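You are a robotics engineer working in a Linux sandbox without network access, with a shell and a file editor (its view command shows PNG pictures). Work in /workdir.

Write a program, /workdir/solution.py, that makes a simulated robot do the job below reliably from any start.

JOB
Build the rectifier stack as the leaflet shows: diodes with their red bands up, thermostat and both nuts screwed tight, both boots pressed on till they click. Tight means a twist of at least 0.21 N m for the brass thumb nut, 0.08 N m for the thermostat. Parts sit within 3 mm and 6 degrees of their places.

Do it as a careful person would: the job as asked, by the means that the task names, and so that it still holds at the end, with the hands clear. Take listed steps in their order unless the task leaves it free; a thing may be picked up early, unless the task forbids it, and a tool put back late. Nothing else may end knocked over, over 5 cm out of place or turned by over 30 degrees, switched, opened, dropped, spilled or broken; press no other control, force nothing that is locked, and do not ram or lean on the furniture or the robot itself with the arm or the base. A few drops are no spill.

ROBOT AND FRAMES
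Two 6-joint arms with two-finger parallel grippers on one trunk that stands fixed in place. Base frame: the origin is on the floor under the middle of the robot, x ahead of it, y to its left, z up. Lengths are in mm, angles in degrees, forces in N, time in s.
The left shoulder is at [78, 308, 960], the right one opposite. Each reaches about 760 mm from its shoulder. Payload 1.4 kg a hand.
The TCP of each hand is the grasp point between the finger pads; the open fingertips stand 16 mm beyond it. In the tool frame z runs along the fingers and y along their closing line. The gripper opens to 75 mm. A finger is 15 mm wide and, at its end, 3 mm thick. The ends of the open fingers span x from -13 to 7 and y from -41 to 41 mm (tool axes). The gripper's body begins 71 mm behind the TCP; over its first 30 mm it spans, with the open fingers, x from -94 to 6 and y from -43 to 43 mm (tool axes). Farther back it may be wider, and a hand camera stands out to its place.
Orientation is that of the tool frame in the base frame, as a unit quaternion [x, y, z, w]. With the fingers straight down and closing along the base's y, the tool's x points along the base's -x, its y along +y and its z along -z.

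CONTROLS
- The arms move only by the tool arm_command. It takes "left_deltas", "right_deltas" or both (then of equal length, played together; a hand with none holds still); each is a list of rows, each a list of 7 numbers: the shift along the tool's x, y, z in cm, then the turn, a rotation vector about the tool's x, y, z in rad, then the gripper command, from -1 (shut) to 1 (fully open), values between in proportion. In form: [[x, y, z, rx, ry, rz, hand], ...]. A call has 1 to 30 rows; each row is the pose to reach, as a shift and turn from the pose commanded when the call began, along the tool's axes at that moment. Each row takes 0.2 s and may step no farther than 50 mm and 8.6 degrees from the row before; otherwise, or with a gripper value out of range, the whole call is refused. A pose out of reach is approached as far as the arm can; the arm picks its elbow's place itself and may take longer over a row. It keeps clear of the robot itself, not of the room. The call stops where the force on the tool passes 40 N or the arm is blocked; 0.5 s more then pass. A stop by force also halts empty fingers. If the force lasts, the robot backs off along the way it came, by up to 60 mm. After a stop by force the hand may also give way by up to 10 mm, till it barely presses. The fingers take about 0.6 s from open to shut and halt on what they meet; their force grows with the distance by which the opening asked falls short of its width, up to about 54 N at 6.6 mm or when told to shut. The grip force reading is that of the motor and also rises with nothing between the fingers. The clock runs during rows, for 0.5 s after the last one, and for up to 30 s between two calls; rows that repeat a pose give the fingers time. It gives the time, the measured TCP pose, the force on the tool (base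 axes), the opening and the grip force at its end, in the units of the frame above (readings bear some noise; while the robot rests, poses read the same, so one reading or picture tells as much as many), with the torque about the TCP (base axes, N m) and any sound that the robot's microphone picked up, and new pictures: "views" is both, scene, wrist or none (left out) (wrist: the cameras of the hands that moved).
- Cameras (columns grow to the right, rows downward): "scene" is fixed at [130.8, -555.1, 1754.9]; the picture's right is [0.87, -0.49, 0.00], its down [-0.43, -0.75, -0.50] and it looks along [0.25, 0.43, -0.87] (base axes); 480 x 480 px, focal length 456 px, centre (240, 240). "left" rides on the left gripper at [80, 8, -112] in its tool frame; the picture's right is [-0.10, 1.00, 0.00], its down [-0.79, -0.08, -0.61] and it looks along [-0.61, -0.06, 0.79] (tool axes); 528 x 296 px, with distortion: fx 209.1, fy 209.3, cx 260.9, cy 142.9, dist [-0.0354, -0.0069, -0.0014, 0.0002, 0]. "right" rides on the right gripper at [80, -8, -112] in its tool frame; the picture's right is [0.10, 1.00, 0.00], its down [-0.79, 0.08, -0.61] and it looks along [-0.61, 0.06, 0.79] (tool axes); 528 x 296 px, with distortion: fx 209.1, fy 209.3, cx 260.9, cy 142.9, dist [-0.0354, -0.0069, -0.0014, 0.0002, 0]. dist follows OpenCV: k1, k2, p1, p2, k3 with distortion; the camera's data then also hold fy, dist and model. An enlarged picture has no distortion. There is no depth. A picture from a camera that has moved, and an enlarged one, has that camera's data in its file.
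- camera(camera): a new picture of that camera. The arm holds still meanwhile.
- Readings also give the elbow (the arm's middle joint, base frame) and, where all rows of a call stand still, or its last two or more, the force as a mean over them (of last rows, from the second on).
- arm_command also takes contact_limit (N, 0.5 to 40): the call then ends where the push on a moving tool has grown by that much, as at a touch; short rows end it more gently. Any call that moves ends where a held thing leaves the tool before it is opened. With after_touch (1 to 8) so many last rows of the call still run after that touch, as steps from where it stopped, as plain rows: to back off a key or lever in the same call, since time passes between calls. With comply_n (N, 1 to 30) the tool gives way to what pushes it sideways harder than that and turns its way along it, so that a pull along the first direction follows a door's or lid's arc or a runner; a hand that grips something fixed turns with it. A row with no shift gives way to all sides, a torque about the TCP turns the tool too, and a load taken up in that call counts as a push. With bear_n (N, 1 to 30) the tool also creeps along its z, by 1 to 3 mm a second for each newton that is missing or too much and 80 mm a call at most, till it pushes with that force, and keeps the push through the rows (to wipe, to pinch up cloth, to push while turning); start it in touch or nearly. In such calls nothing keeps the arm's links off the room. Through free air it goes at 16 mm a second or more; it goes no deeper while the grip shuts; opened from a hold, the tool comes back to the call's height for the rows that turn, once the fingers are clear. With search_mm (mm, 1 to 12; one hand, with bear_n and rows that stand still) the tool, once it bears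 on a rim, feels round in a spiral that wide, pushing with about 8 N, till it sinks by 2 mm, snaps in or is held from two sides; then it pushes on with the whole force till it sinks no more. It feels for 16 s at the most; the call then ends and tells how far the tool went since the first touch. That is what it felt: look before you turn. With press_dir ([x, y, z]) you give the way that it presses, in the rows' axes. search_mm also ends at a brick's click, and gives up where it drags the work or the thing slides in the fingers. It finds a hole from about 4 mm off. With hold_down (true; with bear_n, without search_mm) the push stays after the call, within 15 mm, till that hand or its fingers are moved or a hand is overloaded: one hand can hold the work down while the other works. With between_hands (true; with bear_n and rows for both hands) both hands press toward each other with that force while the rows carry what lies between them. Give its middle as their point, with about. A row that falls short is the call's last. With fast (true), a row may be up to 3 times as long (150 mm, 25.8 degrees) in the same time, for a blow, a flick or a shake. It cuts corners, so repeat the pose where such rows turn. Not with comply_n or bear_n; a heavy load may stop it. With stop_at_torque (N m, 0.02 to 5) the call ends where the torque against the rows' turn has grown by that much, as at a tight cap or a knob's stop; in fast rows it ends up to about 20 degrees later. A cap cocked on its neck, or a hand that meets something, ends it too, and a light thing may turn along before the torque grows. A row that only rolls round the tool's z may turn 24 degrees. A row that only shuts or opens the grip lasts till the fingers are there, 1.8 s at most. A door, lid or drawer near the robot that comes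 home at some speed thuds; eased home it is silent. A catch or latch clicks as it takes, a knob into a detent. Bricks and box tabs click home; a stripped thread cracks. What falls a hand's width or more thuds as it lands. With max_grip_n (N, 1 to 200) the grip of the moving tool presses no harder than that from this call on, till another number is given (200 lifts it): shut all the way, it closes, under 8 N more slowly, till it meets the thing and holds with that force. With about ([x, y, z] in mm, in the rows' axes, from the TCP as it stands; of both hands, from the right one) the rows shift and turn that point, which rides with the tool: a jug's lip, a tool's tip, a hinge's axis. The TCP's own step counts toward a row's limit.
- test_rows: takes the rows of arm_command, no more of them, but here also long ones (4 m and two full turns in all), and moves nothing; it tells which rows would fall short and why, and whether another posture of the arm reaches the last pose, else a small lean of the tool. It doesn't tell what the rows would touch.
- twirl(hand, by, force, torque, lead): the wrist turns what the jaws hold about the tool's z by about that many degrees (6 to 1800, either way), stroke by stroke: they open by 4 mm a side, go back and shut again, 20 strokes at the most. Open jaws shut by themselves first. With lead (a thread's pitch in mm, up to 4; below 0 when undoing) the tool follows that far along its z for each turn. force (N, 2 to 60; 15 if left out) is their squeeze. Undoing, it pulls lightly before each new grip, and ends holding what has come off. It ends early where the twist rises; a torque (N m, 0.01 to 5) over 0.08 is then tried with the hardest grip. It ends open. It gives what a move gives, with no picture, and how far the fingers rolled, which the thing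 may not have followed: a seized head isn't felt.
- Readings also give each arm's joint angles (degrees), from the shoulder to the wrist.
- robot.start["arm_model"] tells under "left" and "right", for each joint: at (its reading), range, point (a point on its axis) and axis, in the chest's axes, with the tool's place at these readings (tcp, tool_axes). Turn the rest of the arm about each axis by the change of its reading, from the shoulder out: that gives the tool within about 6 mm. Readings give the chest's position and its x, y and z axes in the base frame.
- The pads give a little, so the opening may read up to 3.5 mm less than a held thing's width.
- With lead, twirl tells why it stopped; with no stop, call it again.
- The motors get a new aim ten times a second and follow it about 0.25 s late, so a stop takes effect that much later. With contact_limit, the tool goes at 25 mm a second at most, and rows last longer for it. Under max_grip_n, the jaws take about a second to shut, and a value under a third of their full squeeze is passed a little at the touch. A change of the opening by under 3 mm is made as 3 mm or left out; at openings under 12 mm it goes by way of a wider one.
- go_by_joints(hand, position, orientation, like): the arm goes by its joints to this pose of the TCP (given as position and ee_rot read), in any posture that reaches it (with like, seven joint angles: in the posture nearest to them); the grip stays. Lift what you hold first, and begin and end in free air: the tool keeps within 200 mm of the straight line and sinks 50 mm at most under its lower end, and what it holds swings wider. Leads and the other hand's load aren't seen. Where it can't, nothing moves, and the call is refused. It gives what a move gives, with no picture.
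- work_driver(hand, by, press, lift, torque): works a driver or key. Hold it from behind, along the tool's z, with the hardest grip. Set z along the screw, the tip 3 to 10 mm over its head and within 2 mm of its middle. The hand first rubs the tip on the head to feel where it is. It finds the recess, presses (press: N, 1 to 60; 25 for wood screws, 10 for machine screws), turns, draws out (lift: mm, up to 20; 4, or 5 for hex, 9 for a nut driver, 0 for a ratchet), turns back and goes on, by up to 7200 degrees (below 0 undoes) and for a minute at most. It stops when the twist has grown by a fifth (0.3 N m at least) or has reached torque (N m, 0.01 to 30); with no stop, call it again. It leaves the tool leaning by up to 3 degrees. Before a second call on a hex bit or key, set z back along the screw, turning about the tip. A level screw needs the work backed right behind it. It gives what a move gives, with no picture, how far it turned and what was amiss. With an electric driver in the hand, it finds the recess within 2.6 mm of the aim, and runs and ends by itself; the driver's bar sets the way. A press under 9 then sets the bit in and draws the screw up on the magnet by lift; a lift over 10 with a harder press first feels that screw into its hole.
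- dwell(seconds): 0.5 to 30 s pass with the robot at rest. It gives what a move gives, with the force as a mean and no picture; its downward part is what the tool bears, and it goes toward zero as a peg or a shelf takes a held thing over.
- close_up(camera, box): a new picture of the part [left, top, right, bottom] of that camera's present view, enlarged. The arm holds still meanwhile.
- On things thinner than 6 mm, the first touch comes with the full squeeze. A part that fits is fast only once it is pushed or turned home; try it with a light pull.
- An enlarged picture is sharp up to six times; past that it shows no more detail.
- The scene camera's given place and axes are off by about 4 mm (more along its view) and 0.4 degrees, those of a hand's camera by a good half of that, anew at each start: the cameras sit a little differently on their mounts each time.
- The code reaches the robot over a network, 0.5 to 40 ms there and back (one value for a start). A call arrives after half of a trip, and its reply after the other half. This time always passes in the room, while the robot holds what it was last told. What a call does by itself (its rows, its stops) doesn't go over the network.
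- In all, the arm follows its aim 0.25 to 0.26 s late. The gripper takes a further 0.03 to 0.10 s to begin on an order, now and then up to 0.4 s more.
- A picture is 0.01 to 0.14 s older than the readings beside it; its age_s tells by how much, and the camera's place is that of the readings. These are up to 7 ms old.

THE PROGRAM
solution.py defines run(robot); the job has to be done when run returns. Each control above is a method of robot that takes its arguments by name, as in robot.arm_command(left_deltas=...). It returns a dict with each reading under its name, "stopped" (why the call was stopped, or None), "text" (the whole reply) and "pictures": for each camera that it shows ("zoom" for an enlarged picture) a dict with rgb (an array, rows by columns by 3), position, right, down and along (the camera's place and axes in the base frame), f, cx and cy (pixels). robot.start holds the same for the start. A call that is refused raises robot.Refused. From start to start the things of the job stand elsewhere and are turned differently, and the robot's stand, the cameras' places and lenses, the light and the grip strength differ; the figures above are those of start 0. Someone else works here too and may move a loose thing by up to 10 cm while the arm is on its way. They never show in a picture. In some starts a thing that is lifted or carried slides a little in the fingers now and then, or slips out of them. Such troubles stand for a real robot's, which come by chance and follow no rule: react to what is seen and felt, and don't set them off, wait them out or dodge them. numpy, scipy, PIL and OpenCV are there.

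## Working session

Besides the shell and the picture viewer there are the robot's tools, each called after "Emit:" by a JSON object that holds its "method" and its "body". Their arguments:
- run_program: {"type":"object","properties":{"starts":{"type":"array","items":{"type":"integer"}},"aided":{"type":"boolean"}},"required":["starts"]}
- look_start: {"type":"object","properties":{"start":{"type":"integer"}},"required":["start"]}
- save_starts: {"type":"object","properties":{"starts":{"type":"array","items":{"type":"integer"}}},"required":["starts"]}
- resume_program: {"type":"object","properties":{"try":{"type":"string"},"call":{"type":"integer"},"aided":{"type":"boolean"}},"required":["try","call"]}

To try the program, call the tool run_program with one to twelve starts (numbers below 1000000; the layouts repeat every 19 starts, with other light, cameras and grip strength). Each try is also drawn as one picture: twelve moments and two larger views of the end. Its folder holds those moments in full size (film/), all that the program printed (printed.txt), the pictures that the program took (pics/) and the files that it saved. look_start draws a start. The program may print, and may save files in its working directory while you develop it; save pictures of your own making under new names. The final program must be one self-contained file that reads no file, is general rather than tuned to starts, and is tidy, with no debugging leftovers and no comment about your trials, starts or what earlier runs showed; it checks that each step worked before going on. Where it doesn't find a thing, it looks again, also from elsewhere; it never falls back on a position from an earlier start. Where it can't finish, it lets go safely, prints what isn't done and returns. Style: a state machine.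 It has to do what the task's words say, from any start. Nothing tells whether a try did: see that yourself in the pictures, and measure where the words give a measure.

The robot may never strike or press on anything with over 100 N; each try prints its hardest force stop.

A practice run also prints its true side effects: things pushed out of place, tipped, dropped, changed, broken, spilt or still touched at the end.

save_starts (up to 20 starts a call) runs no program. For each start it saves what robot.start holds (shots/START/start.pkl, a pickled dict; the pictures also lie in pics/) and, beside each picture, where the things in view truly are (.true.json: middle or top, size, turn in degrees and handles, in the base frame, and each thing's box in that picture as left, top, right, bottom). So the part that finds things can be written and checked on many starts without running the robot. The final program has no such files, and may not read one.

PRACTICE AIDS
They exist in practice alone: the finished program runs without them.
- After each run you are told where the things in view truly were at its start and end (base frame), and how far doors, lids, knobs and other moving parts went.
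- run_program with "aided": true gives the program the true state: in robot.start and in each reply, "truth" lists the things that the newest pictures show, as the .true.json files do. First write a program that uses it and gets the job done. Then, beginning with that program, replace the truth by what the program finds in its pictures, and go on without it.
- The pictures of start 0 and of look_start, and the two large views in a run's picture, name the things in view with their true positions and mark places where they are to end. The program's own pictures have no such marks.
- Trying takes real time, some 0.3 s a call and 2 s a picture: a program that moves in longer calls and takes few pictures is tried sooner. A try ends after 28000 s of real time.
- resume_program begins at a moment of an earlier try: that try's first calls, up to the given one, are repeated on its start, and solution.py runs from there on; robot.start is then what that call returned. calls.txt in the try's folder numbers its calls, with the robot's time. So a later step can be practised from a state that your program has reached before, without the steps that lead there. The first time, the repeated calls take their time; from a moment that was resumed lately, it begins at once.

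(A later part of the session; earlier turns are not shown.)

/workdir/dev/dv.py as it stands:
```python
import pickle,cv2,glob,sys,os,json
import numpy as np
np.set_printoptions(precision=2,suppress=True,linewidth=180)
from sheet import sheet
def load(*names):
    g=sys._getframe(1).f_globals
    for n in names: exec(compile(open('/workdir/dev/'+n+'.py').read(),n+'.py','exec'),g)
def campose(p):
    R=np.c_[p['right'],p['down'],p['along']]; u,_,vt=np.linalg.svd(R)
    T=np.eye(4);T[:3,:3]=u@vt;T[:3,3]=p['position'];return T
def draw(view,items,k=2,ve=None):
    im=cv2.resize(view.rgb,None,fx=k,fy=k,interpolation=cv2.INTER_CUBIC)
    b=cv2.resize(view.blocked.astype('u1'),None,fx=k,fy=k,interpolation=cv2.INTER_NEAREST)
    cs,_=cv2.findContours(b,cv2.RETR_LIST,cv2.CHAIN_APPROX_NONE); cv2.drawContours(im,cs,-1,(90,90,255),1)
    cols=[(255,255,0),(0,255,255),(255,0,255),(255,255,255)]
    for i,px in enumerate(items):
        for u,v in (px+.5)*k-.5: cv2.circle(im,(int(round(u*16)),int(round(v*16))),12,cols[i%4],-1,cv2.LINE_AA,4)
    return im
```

```bash
cd /workdir/dev; cat t_plan.py mkstate.py data.py; ls; ls ../start0/pics
```

```text
from data import *
import time
load('kin','fit','parts','hand','arm','find','plan')
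S=pickle.load(open('states.pkl','rb')); K={k.name:k for k in LOOSE_KINDS+(BASE,)}
def world(s):
    sc=Scene(); sc.things=[Thing(K[n],T) for n,T in S[s]['things']]; sc.open_mat=S[s]['mat']; arms=[]
    for h in SIDE:
        a=Dummy(); a.hand=h; a.side=SIDE[h]; a.model=ArmModel(h); a.model.x=S[s]['x'][h]; a.model.fingers=S[s]['fingers'][h]@pose(None,(-.9,0,2.3)); arms.append(a)
    return sc,arms
def lean(T): return np.degrees(np.arccos(-np.clip(T[2,2],-1,1)))*np.sign(-T[2,0])
def dry(sc,arms):
    out=[]
    for k in range(10):
        pull,way,block=plan_tow(sc,arms)
        if pull is None: break
        for t in block:
            m=plan_move(sc,arms,t,None,keep_clear=[Thing(BASE,T) for T in way])
            out.append('clear '+t.kind.name[:4]+('' if m else 'FAIL'))
            if m: t.T=settled(t.kind,m.target)
        sc.base.T=towed(sc.base.T,*pull)[-1]; out.append('tow%+d%s'%(pull[0],pull[1][:2].astype(int).tolist()))
    out.append('at %s %d c%.0f'%(sc.base.T[:2,3].astype(int).tolist(),np.degrees(np.arctan2(*sc.base.T[1::-1,0])),site_cost(sc.base.T,far_approaches(sc,arms))))
    for kind,place in STEPS:
        c=[t for t in sc.of(kind) if not t.built]
        if not c: out.append(kind.name+':missing'); continue
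        goal=sc.base.T@place; t=min(c,key=lambda t:np.linalg.norm(t.T[:2,3]-goal[:2,3])); o=''
        for k in range(6):
            m=plan_move(sc,arms,t,goal,entry_rise(kind,place)+14)
            if m is None: o+='FAIL(r%d)'%min(np.linalg.norm(t.middle[:2]-arm_base(h)[:2]) for h in SIDE); break
            o+='%s%s%d%s '%(m.purpose[0],m.arm.hand[0].upper(),lean(m.tool),'' if m.grip.width in(54,50,2*kind.shape.drums[0][2] if kind.radius else 0) else 'w%d'%m.grip.width); t.T=settled(kind,m.target)
            if m.purpose=='build': break
        if o.count(' ')>1 or 'FAIL' in o or m.cost>6: out.append('%s:%s'%(''.join(w[:3] for w in kind.name.split()),o.strip()))
        t.T=goal; t.built=True
    return out
if __name__=='__main__':
  for s in map(int,sys.argv[1:]):
    sc,arms=world(s); t0=time.process_time(); print(s,' | '.join(dry(sc,arms)),'%.0fs'%(time.process_time()-t0),flush=True)
from data import *
load('kin','fit','parts','hand','arm','find')
CL=pickle.load(open('worlds.pkl','rb')); out={}
for s in range(19):
    L=getlog(s); arms,base,V=views(globals(),L); balance(globals(),arms,base,V); F={}
    for h,a in arms.items():
        vs=[v for v in V if v.tag=='finger' and v.arm is a]
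        for v in vs: v.T=camera_mount(h); v.blocked[:]=False
        f=locate(vs,{v:finger_shape(v.gap) for v in vs},np.eye(4),[3,3,3,.2,.2,.2],np.array([6,0,10.]),reach=24)
        F[h]=inv(camera_mount(h))@f.T
    out[s]=dict(x={h:a.model.x for h,a in arms.items()},fingers=F,balance={h:a.balance for h,a in arms.items()},things=CL[s][3],
        lens={h:{k:v for k,v in L[0][2]['pictures'][h].items()} for h in arms},calls=len([e for e in L[1:] if e[0]!='note']),run=runs()[s].split('/')[-1])
    print(s,out[s]['run'],out[s]['calls'],end='; ')
pickle.dump(out,open('states.pkl','wb'))
from dv import *
def runs(): return {int(p.split('start')[-1]):p for p in sorted(glob.glob('/workdir/runs/0[01][019]_start*')) if p.split('/')[-1][:3] in('009','010','011')}
def getlog(s): return pickle.load(open(runs()[s]+'/log.pkl','rb'))
def truths(L):
    T=[]
    for e in L:
        if e[0]=='note': continue
        for t in e[2].get('truth',[]) or []:
            if not any(u['name']==t['name'] and np.linalg.norm(np.subtract(u['centre'],t['centre']))<6 for u in T): T.append(t)
    return T
class Dummy: pass
def views(g,L,tags=None,grow=4):
    r=Dummy(); r.start=L[0][2]; arms={h:g['Arm'](r,h) for h in g['SIDE']}
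    note=[e for e in L if e[0]=='note'][-1][2]
    for h in arms: arms[h].model.x=note[0][h]
    out=[]
    for e in L[1:]:
        if e[0]=='arm_command':
            for a in arms.values(): a.reply=e[2]
        if e[0]=='close_up' and (tags is None or e[3] in tags):
            a=arms[e[1]['camera']]; v=a.view_of(e[2]['pictures']['zoom'],grow); v.tag=e[3]; v.gap=a.gap; out.append(v)
    return arms,note[1],out
def balance(g,arms,base,V):
    for a in arms.values():
        c=[]
        for v in V:
            P=g['apply'](base,g['grid']((-60,-20,20,60),(-25,15,55),45))
            if v.arm is a: c+=list(v.sample(v.project(P)[0])[v.shows(P)])
        c=np.array(c); c=c[c.max(1)<240]; c=np.median(c/c.mean(1,keepdims=True),0); a.balance=(1/c).astype('f4')
NAMES={'lower bus bar':'lower bar','upper bus bar':'upper bar','diode locator':'locator','disc diode':'diode','stud sleeve':'sleeve','insulating collar':'collar','thrust washer':'washer','blue terminal boot':'blue boot','red terminal boot':'red boot','brass thumb nut':'nut'}
arm.py
c1.py
c2.py
c3.py
c4.py
calviews.py
ck_a1.pkl
ck_a2.pkl
ck_a3.pkl
ck_a4.pkl
ck_a5.pkl
ck_a6.pkl
ck_a7.pkl
ck_a8.pkl
ck_a9.pkl
ck_b.pkl
ck_t0.pkl
data.py
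dimfit.py
dv.py
e1.py
e2.py
e3.py
e4.py
e5.py
exp_lib.py
fake.py
find.py
fit.py
hand.py
kin.py
kin0.py
kin_old.py
layouts.pkl
lg.py
logp.py
m1.py
mk.sh
mkscene.py
mkstate.py
parts.py
parts0.py
plan.py
rl.py
sheet.py
states.pkl
t1.py
t2.py
t3.py
t4.py
t5.py
t6.py
t_base.py
t_find.py
t_kin.py
t_lag.py
t_lay.py
t_m2.py
t_map.py
t_plan.py
truths.pkl
worlds.pkl
x1.py
x10.py
x11.py
x2.py
x3.py
x4.py
x5.py
x6.py
x7.py
x8.py
x9.py
xlib.py
000_left.json
000_left.png
000_right.json
000_right.png
000_scene.json
000_scene.png
```

```bash
cd /workdir/dev; cat x6.py x10.py; cat lg.py dv.py sheet.py; cat ../runs/025_start8/printed.txt | tail -20; ls ../runs/025_start8
```

```text
def tip_edges():
    t=np.linspace(0,1,33)[:,None]
    end=np.array([(6.5,-2.6,16),(6.5,2.6,16),(-5.5,2.6,16),(-5.5,-2.6,16)])
    back=np.array([(6.5,-5.4,0),(6.5,5.4,0),(-21.5,5.4,0),(-21.5,-5.4,0)])
    return np.vstack([a+t*(b-a) for a,b in list(zip(end,back))+list(zip(end,np.roll(end,1,0)))])
def poke(R,bore):
    pts=tip_edges()@R.T; low=pts[:,2].min()
    for depth in np.arange(7,0.5,-.5):
        c,r=cv2.minEnclosingCircle(pts[pts[:,2]<low+depth,:2].astype('f4'))
        if r<bore-1: break
    return pose(R,(-c[0],-c[1],-low-depth)),depth
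def pokes(a,sc,t,hole,bore):
    az=np.arctan2(*(hole-arm_base(a.hand))[1::-1]); out=[]
    B=hand_balls(a.hand,0); B=B[B[:,2]<0]
    for dh in (-20,-10,0,10,20):
        for lean in range(0,62,4):
            for spin in range(-90,91,15):
                G,d=poke(tool_rot(az+np.radians(dh),np.radians(lean))@rot_z(np.radians(spin)),bore); T=shifted(G,hole)
                sl=min(a.model.slack(T),a.model.slack(shifted(T,UP*20)))
                if sl<3: continue
                room=sc.clearance(apply(T,B[:,:3]),B[:,3],[]).min()
                if room>4: out.append((-d+(lean/30)**2+3*ramp(sl,16,0)**2+3*ramp(room,12,2),dh,lean,spin,d,sl,room,T))
    return sorted(out,key=lambda o:o[0])
def run(robot):
    robot=Logged(robot)
    try:
        arms,sc=setup(robot,2); a=arms['left']; t=pick_of(sc,COOLER); a.opening=0
        for it in range(2):
            s=1 if (t.T[1,0]>0)==(it==0) else -1
            hole=apply(t.T,[s*STUD_X,0,9.8]); o=pokes(a,sc,t,hole,7.3)[0]; P(*o[:7]); T=o[7]
            go(a,sc,shifted(T,UP*20)); v=a.picture(apply(t.T,circle(40,10,8,s*STUD_X-s*15))); f=locate([v],t.kind.shape,t.T,(3,3,1.5,1,1,1.5),hole,reach=12); dbg(v,[(t.kind.shape,f.T,())])
            d=apply(f.T,[s*STUD_X,0,9.8])-hole; P('look',f.share,d); T=shifted(T,d); t.T=f.T
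            a.line(shifted(T,UP*10),step=5); a.nudge(shifted(T,UP*10)); a.line(shifted(a.aim,-UP*10),step=3); P('in',a.tool[:3,3]-T[:3,3],a.force)
            v=a.picture(apply(t.T,circle(20,10,8,s*STUD_X))); dbg(v,[])
            for k in range(2):
                a.line(shifted(a.aim,(-30,0,0)),step=6); P('drag',a.tool[:3,3]-T[:3,3],a.force,extra(a))
            a.line(shifted(a.aim,UP*40)); a.resync(); v=a.picture(); back=np.r_[T[:3,3]-a.tool[:3,3]]
            G=[twist(t.T,np.r_[-60*k,0,0,0,0,np.sign(t.T[1,0])*s*60*k/L],hole) for L in (140,200) for k in (0,.5,1)]
            f=max((locate([v],t.kind.shape,g,(8,8,2,1,1,5),reach=20,turns=(-4,0,4)) for g in G),key=lambda f:f.share); dbg(v,[(t.kind.shape,f.T,())])
            P('moved',f.share,apply(f.T,[s*STUD_X,0,0])-apply(t.T,[s*STUD_X,0,0]),apply(f.T,[-s*STUD_X,0,0])-apply(t.T,[-s*STUD_X,0,0])); t.T=f.T
        park(a,sc)
        b=sc.base; a=arms['right']; s=1 if b.T[0,0]<0 else -1
        stud=apply(b.T,[s*STUD_X,0,PLATE_Z+22]); az=np.arctan2(*(stud-arm_base(a.hand))[1::-1])
        T=pose(tool_rot(az,.5),stud); T=T@pose(None,(0,0,-8)); a.opening=30; go(a,sc,T@pose(None,(0,0,-30))); a.line(T,step=8); a.grip(0,max_grip_n=200); say(a,'stud')
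        for k in range(3):
            a.line(shifted(a.aim,(-10,-15,0)),step=5); P('tow',a.tool[:3,3]-T[:3,3],a.force,a.gap,extra(a))
        a.grip(30); a.line(a.aim@pose(None,(0,0,-40)))
    finally: robot.save()

def run(robot):
    robot=Logged(robot)
    try:
        arms,sc=setup(robot,2); restore(sc,arms,'t0'); a=arms['right']; t=pick_of(sc,THERMOSTAT); a.resync()
        T=shifted(a.tool,-UP*11); centre=(T@a.hold)[:3,3]
        a.line(shifted(a.aim,-UP*10),step=3); P('down',a.tool[:3,3]-T[:3,3],a.force)
        first,last=-10,-160; now=0; T1=shifted(T,UP*2)
        stroke(a,T1,centre,0,0,last,22,8,1); now=last
        for k in range(7):
            stroke(a,shifted(T,UP*max(2-.3*k,0)),centre,now,first,last,22,15,1)
        for k in range(16):
            stroke(a,T,centre,now,-55,-115,22,54,1); now=-115
            v=a.picture(apply(sc.base.T@STEPS[0][1],circle(10,20)),margin=4); dbg(v,[])
        leave(a,t,sc,STEPS[0][1],GRIPS[THERMOSTAT][0],20)
    finally: robot.save()
import pickle,sys,glob,numpy as np
L=pickle.load(open(glob.glob('/workdir/runs/%s*/log.pkl'%sys.argv[1])[0],'rb')); L=[e for e in L if e[0]!='note']
for i in range(int(sys.argv[2]),min(int(sys.argv[3])+1,len(L))):
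    n,k,r,tag=L[i]
    if n=='close_up': print(i,n,k['camera']); continue
    h=k.get('hand') or ('left' if 'left_deltas' in k else 'right'); t=r['text']; t=t[t.index('chest axes'):]; t=t[t.index(']]')+2:].replace('\n','|')[:110]
    print(i,h[0],len(k.get(h+'_deltas',[])),np.round(k.get(h+'_deltas',[[0]*7])[-1],2).tolist()[:3],r[h+'_position'],r[h+'_joint angles'],'F',r[h+'_force'],r[h+'_finger_gap'],t)
import pickle,cv2,glob,sys,os,json
import numpy as np
np.set_printoptions(precision=2,suppress=True,linewidth=180)
from sheet import sheet
def load(*names):
    g=sys._getframe(1).f_globals
    for n in names: exec(compile(open('/workdir/dev/'+n+'.py').read(),n+'.py','exec'),g)
def campose(p):
    R=np.c_[p['right'],p['down'],p['along']]; u,_,vt=np.linalg.svd(R)
    T=np.eye(4);T[:3,:3]=u@vt;T[:3,3]=p['position'];return T
def draw(view,items,k=2,ve=None):
    im=cv2.resize(view.rgb,None,fx=k,fy=k,interpolation=cv2.INTER_CUBIC)
    b=cv2.resize(view.blocked.astype('u1'),None,fx=k,fy=k,interpolation=cv2.INTER_NEAREST)
    cs,_=cv2.findContours(b,cv2.RETR_LIST,cv2.CHAIN_APPROX_NONE); cv2.drawContours(im,cs,-1,(90,90,255),1)
    cols=[(255,255,0),(0,255,255),(255,0,255),(255,255,255)]
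    for i,px in enumerate(items):
        for u,v in (px+.5)*k-.5: cv2.circle(im,(int(round(u*16)),int(round(v*16))),12,cols[i%4],-1,cv2.LINE_AA,4)
    return im
import sys,glob
from PIL import Image, ImageDraw
def sheet(ims,cols,out='/tmp/a.png',scale=1,labels=None):
    ims=[Image.open(i) if isinstance(i,str) else (i if isinstance(i,Image.Image) else Image.fromarray(i)) for i in ims]
    w=int(max(i.width for i in ims)*scale);h=int(max(i.height for i in ims)*scale)
    W=Image.new('RGB',(w*cols,h*((len(ims)+cols-1)//cols)))
    for k,i in enumerate(ims):
        i=i.convert('RGB').resize((int(i.width*scale),int(i.height*scale)),Image.LANCZOS)
        if labels: ImageDraw.Draw(i).text((3,3),str(labels[k]),fill=(255,255,0))
        W.paste(i,((k%cols)*w,(k//cols)*h))
    W.save(out)
if __name__=='__main__':
    sheet(sys.argv[3:],int(sys.argv[1]),scale=float(sys.argv[2]),labels=[f.split('/')[-1] for f in sys.argv[3:]])
relay 57 13.2 roll -22.6 lean 37.7 14.3
look upper heat sink 0.7 [-0.5, 2.1, 0.7]
err [-1.6, 0.4, 0.1] F [6.9, 0.5, 3.4]
gap 58.2 54.5 F [-5.3, -0.9, -4.0] 
[83.9, 83.9, 37.5, 33.0, 31.7] [0.9, -7.8, -0.5] [-16.6, -0.3, 0.7]
rail [632.9, -513.3, 730.0]
push [-47.0, 21.8, 20.2] [-16.0, -6.5, 27.8]
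push [-48.4, 23.8, 19.5] [-19.8, -11.1, 28.2]
calls.txt
dbg01.png
dbg02.png
dbg03.png
dbg04.png
film
film.png
log.pkl
pics
printed.txt
solution.py
```

View /workdir/start0/pics/000_scene.png

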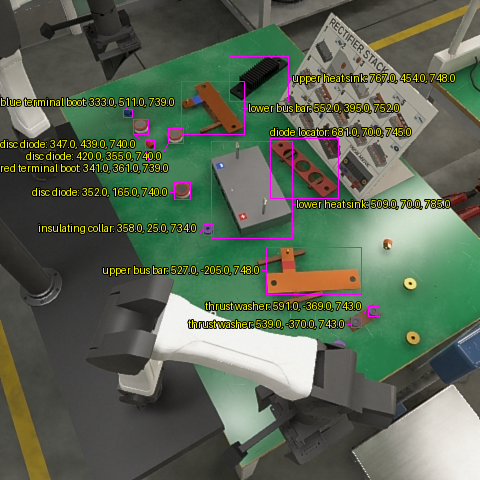

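```bash
cd /workdir/dev; python3 - <<'E'
import pickle,glob,re,collections
keys=collections.Counter(); ex=collections.Counter()
for p in sorted(glob.glob('/workdir/runs/0[12]*/log.pkl'))[19:]:
    for e in pickle.load(open(p,'rb')):
        if e[0]=='note': continue
        r=e[2]; keys.update(r.keys()); t=r['text']
        if 'chest axes' in t:
            t=t[t.index('chest axes'):]; t=t[t.index(']]')+2:]
            for l in t.split('\n'):
                if l.strip(): ex[re.sub(r'-?[\d.]+','#',l)[:200]]+=1
print(dict(keys))
for k,v in ex.most_common(25): print(v,k)
E
ls ../runs | tail -16 | tr '\n' ' '; cat x4.py x5.py | head -70
```

```text
{'stopped': 608, 'text': 608, 'time': 454, 'left_position': 454, 'left_ee_rot': 454, 'left_force': 454, 'left_wrist_torque': 454, 'left_finger_gap': 454, 'left_grip_force': 454, 'left_joint angles': 454, 'left_elbow': 454, 'right_position': 454, 'right_ee_rot': 454, 'right_force': 454, 'right_wrist_torque': 454, 'right_finger_gap': 454, 'right_grip_force': 454, 'right_joint angles': 454, 'right_elbow': 454, "right joints allow a turn about the tool's z of": 264, 'chest position': 454, 'chest axes': 454, 'pictures': 608, 'arm_model': 11, '4.71 times; it has an f, cx and cy of its own': 1, 'left_mean force': 97, 'right_mean force': 97, '1.26 times; it has an f, cx and cy of its own': 25, '4.18 times; it has an f, cx and cy of its own': 3, '5.36 times; it has an f, cx and cy of its own': 1, '3.72 times; it has an f, cx and cy of its own': 1, '3.25 times; it has an f, cx and cy of its own': 1, 'stopped in row 3 (right hand)': 3, '5.28 times; it has an f, cx and cy of its own': 1, "left joints allow a turn about the tool's z of": 186, '1.58 times; it has an f, cx and cy of its own': 1, 'stopped in row 7 (left hand)': 2, '1.20 times;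 it has an f, cx and cy of its own': 1, '2.34 times; it has an f, cx and cy of its own': 1, '2.02 times; it has an f, cx and cy of its own': 1, '2.21 times; it has an f, cx and cy of its own': 1, '1.95 times; it has an f, cx and cy of its own': 1, '2.10 times; it has an f, cx and cy of its own': 1, '5.24 times; it has an f, cx and cy of its own': 1, '5.17 times; it has an f, cx and cy of its own': 1, '5.31 times; it has an f, cx and cy of its own': 2, '5.43 times; it has an f, cx and cy of its own': 9, '5.41 times; it has an f, cx and cy of its own': 4, '5.42 times; it has an f, cx and cy of its own': 3, '4.04 times; it has an f, cx and cy of its own': 1, '4.13 times; it has an f, cx and cy of its own': 1, '4.29 times; it has an f, cx and cy of its own': 1, '4.33 times; it has an f, cx and cy of its own': 1, '2.19 times; it has an f, cx and cy of its own': 2, '2.31 times; it has an f, cx and cy of its own': 1, '2.39 times; it has an f, cx and cy of its own': 1, '2.01 times; it has an f, cx and cy of its own': 1, '1.79 times; it has an f, cx and cy of its own': 1, '1.75 times; it has an f, cx and cy of its own': 1, '1.98 times; it has an f, cx and cy of its own': 1, '3.82 times; it has an f, cx and cy of its own': 2, '3.84 times; it has an f, cx and cy of its own': 1, '3.90 times; it has an f, cx and cy of its own': 1, '4.10 times; it has an f, cx and cy of its own': 2, '5.39 times; it has an f, cx and cy of its own': 1, '2.57 times; it has an f, cx and cy of its own': 1, '2.68 times; it has an f, cx and cy of its own': 1, '4.72 times; it has an f, cx and cy of its own': 1, '4.46 times; it has an f, cx and cy of its own': 1, 'stopped in row 9 (right hand)': 1, 'the right tool went since the first touch': 3, '5.20 times; it has an f, cx and cy of its own': 1, '3.77 times;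 it has an f, cx and cy of its own': 1, '3.20 times; it has an f, cx and cy of its own': 1, 'stopped in row 20 (right hand)': 1, '1.44 times; it has an f, cx and cy of its own': 1, '1.21 times; it has an f, cx and cy of its own': 1, 'stopped in row 2 (left hand)': 1, 'the left tool went since the first touch': 2, 'stopped in row 1 (left hand)': 2, '1.65 times; it has an f, cx and cy of its own': 1, '1.29 times; it has an f, cx and cy of its own': 2, 'stopped in row 7 (right hand)': 3, '1.25 times; it has an f, cx and cy of its own': 2, '1.37 times; it has an f, cx and cy of its own': 1, '1.19 times; it has an f, cx and cy of its own': 2, 'stopped in row 11 (right hand)': 1, 'stopped in row 2 (right hand)': 1, 'stopped in row 1 (right hand)': 3, '1.47 times; it has an f, cx and cy of its own': 1, '3.51 times; it has an f, cx and cy of its own': 1, '3.81 times; it has an f, cx and cy of its own': 1, 'stopped in row 6 (left hand)': 1, '3.38 times; it has an f, cx and cy of its own': 1, '3.58 times; it has an f, cx and cy of its own': 1, '3.89 times; it has an f, cx and cy of its own': 1, '3.32 times; it has an f, cx and cy of its own': 1, '3.35 times; it has an f, cx and cy of its own': 1, '3.97 times; it has an f, cx and cy of its own': 2, 'stopped in row 4 (left hand)': 1, '3.18 times; it has an f, cx and cy of its own': 1, '1.11 times; it has an f, cx and cy of its own': 1, '1.33 times; it has an f, cx and cy of its own': 1, '1.51 times; it has an f, cx and cy of its own': 1, '1.31 times; it has an f, cx and cy of its own': 1, '1.52 times; it has an f, cx and cy of its own': 2, '1.14 times; it has an f, cx and cy of its own': 1, '1.05 times; it has an f, cx and cy of its own': 1, '1.45 times; it has an f, cx and cy of its own': 1, '1.41 times; it has an f, cx and cy of its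 own': 1, 'right hand out of reach, approached as far as the arm can': 1, '2.98 times; it has an f, cx and cy of its own': 1, '2.33 times; it has an f, cx and cy of its own': 1, '2.97 times; it has an f, cx and cy of its own': 1, '3.59 times; it has an f, cx and cy of its own': 1, '5.48 times; it has an f, cx and cy of its own': 18, '3.53 times; it has an f, cx and cy of its own': 1, '5.47 times; it has an f, cx and cy of its own': 1, '4.40 times; it has an f, cx and cy of its own': 1, '4.50 times; it has an f, cx and cy of its own': 2, '5.13 times; it has an f, cx and cy of its own': 1, '4.75 times; it has an f, cx and cy of its own': 1, '5.19 times; it has an f, cx and cy of its own': 1, '3.66 times; it has an f, cx and cy of its own': 1, 'fingers rolled': 3, 'strokes': 3, '3.63 times; it has an f, cx and cy of its own': 1, '4.44 times; it has an f, cx and cy of its own': 1, '3.78 times; it has an f, cx and cy of its own': 1, '3.85 times; it has an f, cx and cy of its own': 1, '3.70 times; it has an f, cx and cy of its own': 1, '4.42 times; it has an f, cx and cy of its own': 1, '1.76 times; it has an f, cx and cy of its own': 1, 'stops so far': 2}
11 stopped in row # (right hand): the force on the tool changed by as much as was asked; the commanded pose now lies on the row's line, as far along as the tool got
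6 stopped in row # (left hand): the force on the tool changed by as much as was asked; the commanded pose now lies on the row's line, as far along as the tool got
3 fingers rolled: #
3 strokes: #
2 stopped: the arm has no room for the strokes
2 stops so far: #, the hardest at # N
1 stopped in row # (left hand): the held thing left the tool; the commanded pose is now the measured one
1 stopped in row # (right hand): it sank and bears again, or is held from two sides; the commanded pose is now the measured one
1 stopped in row # (right hand): the force on the tool passed its limit at # N (the readings are from after the stop); the commanded pose is now the measured one
011_start17 011_start18 012_start2 013_start2 014_start2 015_start2 016_start2 017_start2 018_start2 019_start2 020_start2 021_start2 022_start2 023_start2 024_start2 025_start8 
def run(robot):
    robot=Logged(robot)
    try:
        arms,sc=setup(robot,2); rng=np.random.default_rng(0)
        for h,kinds in (('right',[(UPPER_BAR,None),(THERMOSTAT,None),(NUT,(370,-550)),(WASHER,(531,-564)),(COLLAR,(441,-567)),(SLEEVE,(447,-249)),(LOCATOR,None)]),('left',[(LOWER_BAR,None),(DIODE,(311,178)),(BLUE_BOOT,None),(COOLER,None)])):
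            a=arms[h]; a.opening=75
            for kind,near in kinds:
                t=pick_of(sc,kind,near); robot.tag=kind.name; got=[]
                for n in range(4000):
                    R=tool_rot(rng.uniform(-3.2,3.2),rng.uniform(-.45,.6)); ray=R@a.model.mount[:3,:3]@unit([0,-.35,1]); d=(165 if kind.radius else 240)+n/30
                    T=pose(R,t.middle-d*ray-R@a.model.mount[:3,3])
                    if T[2,3]<800 or a.model.slack(T)<6 or any(ray@r>.93+n/80000 for r in got): continue
                    b=hand_balls(h,75)
                    if sc.clearance(apply(T,b[:,:3]),b[:,3],[],30).min()<25: continue
                    got.append(ray); go(a,sc,T); a.picture(t.corners,margin=8)
                    if len(got)==4: break
            park(a,sc)
    finally: robot.save()

def run(robot):
    robot=Logged(robot)
    try:
        arms,sc=setup(robot,2); restore(sc,arms,'a8'); park(arms['right'],sc); a=arms['left']; t=pick_of(sc,COOLER); a.opening=0
        s=1 if t.T[0,1]>0 else -1
        for x in (0,3,6):
            T=t.T@pinch(x,-16*s,36,90*s,50); go(a,sc,shifted(T,UP*8)); bear(a,4); P('top',x,a.tool[:3,3]-T[:3,3],a.force); a.line(shifted(T,UP*10)); a.resync()
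        for n in (6,14):
            T=t.T@pinch(0,-12*s,36,90*s,50); go(a,sc,shifted(T,UP*5)); bear(a,n)
            bear(a,n,a.rows([a.aim,shifted(a.aim,(-25,0,0))],5)); P('drag',n,a.tool[:3,3]-T[:3,3],a.force,extra(a))
            a.line(shifted(a.aim,UP*40)); a.resync()
            v=a.picture(); f=max((locate([v],t.kind.shape,shifted(t.T,(-d,0,0)),(8,4,2,1,1,5),t.middle,reach=20,turns=(-5,0,5)) for d in (0,12,25)),key=lambda f:f.share); P('moved',f.share,f.T[:3,3]-t.T[:3,3]); t.T=f.T
        checkpoint(robot,sc,arms,'b')
    finally: robot.save()
```

```bash
cd /workdir/runs; for r in 012 013 014 015 016 017 018; do echo "-- $r"; grep -E "^(==|down|seat|look|inhand|base|bear|search)" ${r}_start2/printed.txt | cut -c1-110 | tail -13; done | head -90; sed -n 1,30p ../dev/x3.py
```

```text
-- 012
-- 013
-- 014
base 0.8 [0.3, 2.0, -0.8] [2.6, 1.5, 2.5]
down tip [467.5, -81.6, 855.1] F [-0.9, -1.2, -0.5] gap 13.1 gf 23.0 stopped in row 2 (right hand): the force 
look sleeve 0.2 [1.2, -1.4, 5.2]
look nut 0.2 [-8.1, 1.5, 2.7]
inhand 0.2 [2.1, 1.4, 0.2] tilt [-1.9, 1.4, 0.1]
base 0.7 [-2.1, 1.4, 0.9] [0.9, 1.5, 2.2]
inhand 0.2 [1.6, -1.5, 1.9] tilt [0.3, 2.8, -0.2]
base 0.5 [-2.8, 7.2, -3.2] [2.2, 2.6, 6.0]
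down tip [303.3, -77.8, 843.7] F [-2.5, -3.9, -2.2] gap 9.4 gf 24.7 stopped in row 2 (right hand): the force o
look nut 0.0 [-0.1, -0.2, -1.7]
look nut 0.0 [-0.2, -0.3, -1.4]
look nut 0.1 [-0.2, 0.1, 0.4]
look nut 0.1 [0.3, 0.1, -0.3]
-- 015
look sleeve 0.6 [0.5, 0.9, 1.3]
== sleeve build right lean 25.1 w 14 cost 1.8
look sleeve 0.8 [-1.9, -1.2, -2.8]
inhand 0.7 [-0.3, -0.0, 0.6] turn [-0.6, 0.1, 0.3]
base 0.7 [-1.7, 1.1, -0.7]
down [0.7, 0.3, 66.5] F [0.6, 0.9, 0.8] |stopped in row 3 (right
look sleeve 0.6 [-1.2, -0.2, -0.3]
== lower bar build left lean 25.1 w 54 cost 2.8
look lower bar 0.4 [-0.3, -2.1, -7.4]
inhand 0.1 [-2.2, -1.7, -1.5] turn [0.7, 0.5, -3.1]
base 0.7 [4.7, 0.4, 1.6]
down [-0.8, 0.2, 53.3] F [0.3, 0.0, -0.8] |stopped in row 7 (left 
look lower bar 0.2 [0.2, -0.0, 1.1]
-- 016
-- 017
down [-0.1, -0.2, 41.2] F [-0.6, -0.3, -5.3] |stopped in row 3 (right
down [0.3, -1.5, 0.9] F [-3.6, -0.4, -1.1] |stopped in row 1 (right
look upper bar 0.8 [0.5, -2.0, 2.0]
== upper heat sink relay left lean 50.2 w 32 cost 15.4
look upper heat sink 0.8 [-0.5, 0.2, 0.7]
inhand 0.3 [-3.3, -2.6, -3.2] turn [0.9, -0.0, -1.0]
look upper heat sink 0.1 [-1.7, 1.2, 1.2]
== upper heat sink build right lean 5.6 w 54 cost 0.3
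look upper heat sink 0.1 [1.1, 3.0, -0.5]
inhand 0.2 [0.7, 0.2, 0.5] turn [7.2, -1.6, 0.6]
base 0.8 [-0.8, -0.9, -0.1]
down [1.0, -0.6, -0.3] F [-1.6, 0.2, 1.2] 
look upper heat sink 0.5 [-2.7, -1.5, -8.9]
-- 018

def run(robot):
    robot=Logged(robot)
    try:
        arms,sc=setup(robot,2)
        for k in (1,2,3,4,5,6,7,8,9):
            kind,place=STEPS[k]; t=pick_of(sc,kind,apply(sc.base.T,place[:3,3])[:2])
            a,T,grip,rise=fetch(sc,arms,t,place,30 if kind.radius else 200)
            d=0 if kind is UPPER_BAR else grip.sink
            lower(a,T,d,6)
            if a.tool[2,3]-T[2,3]-d>3:
                a.play([a.commanded]*2,bear_n=4,search_mm=4,press_dir=[float(v) for v in -a.commanded[2,:3]]); a.commanded=a.read(); print('SEARCH',extra(a)); lower(a,T,d,6)
            leave(a,t,sc,place,grip,rise); checkpoint(robot,sc,arms,'a%d'%k)
    finally: robot.save()grep: 012_start2/printed.txt: No such file or directory
```

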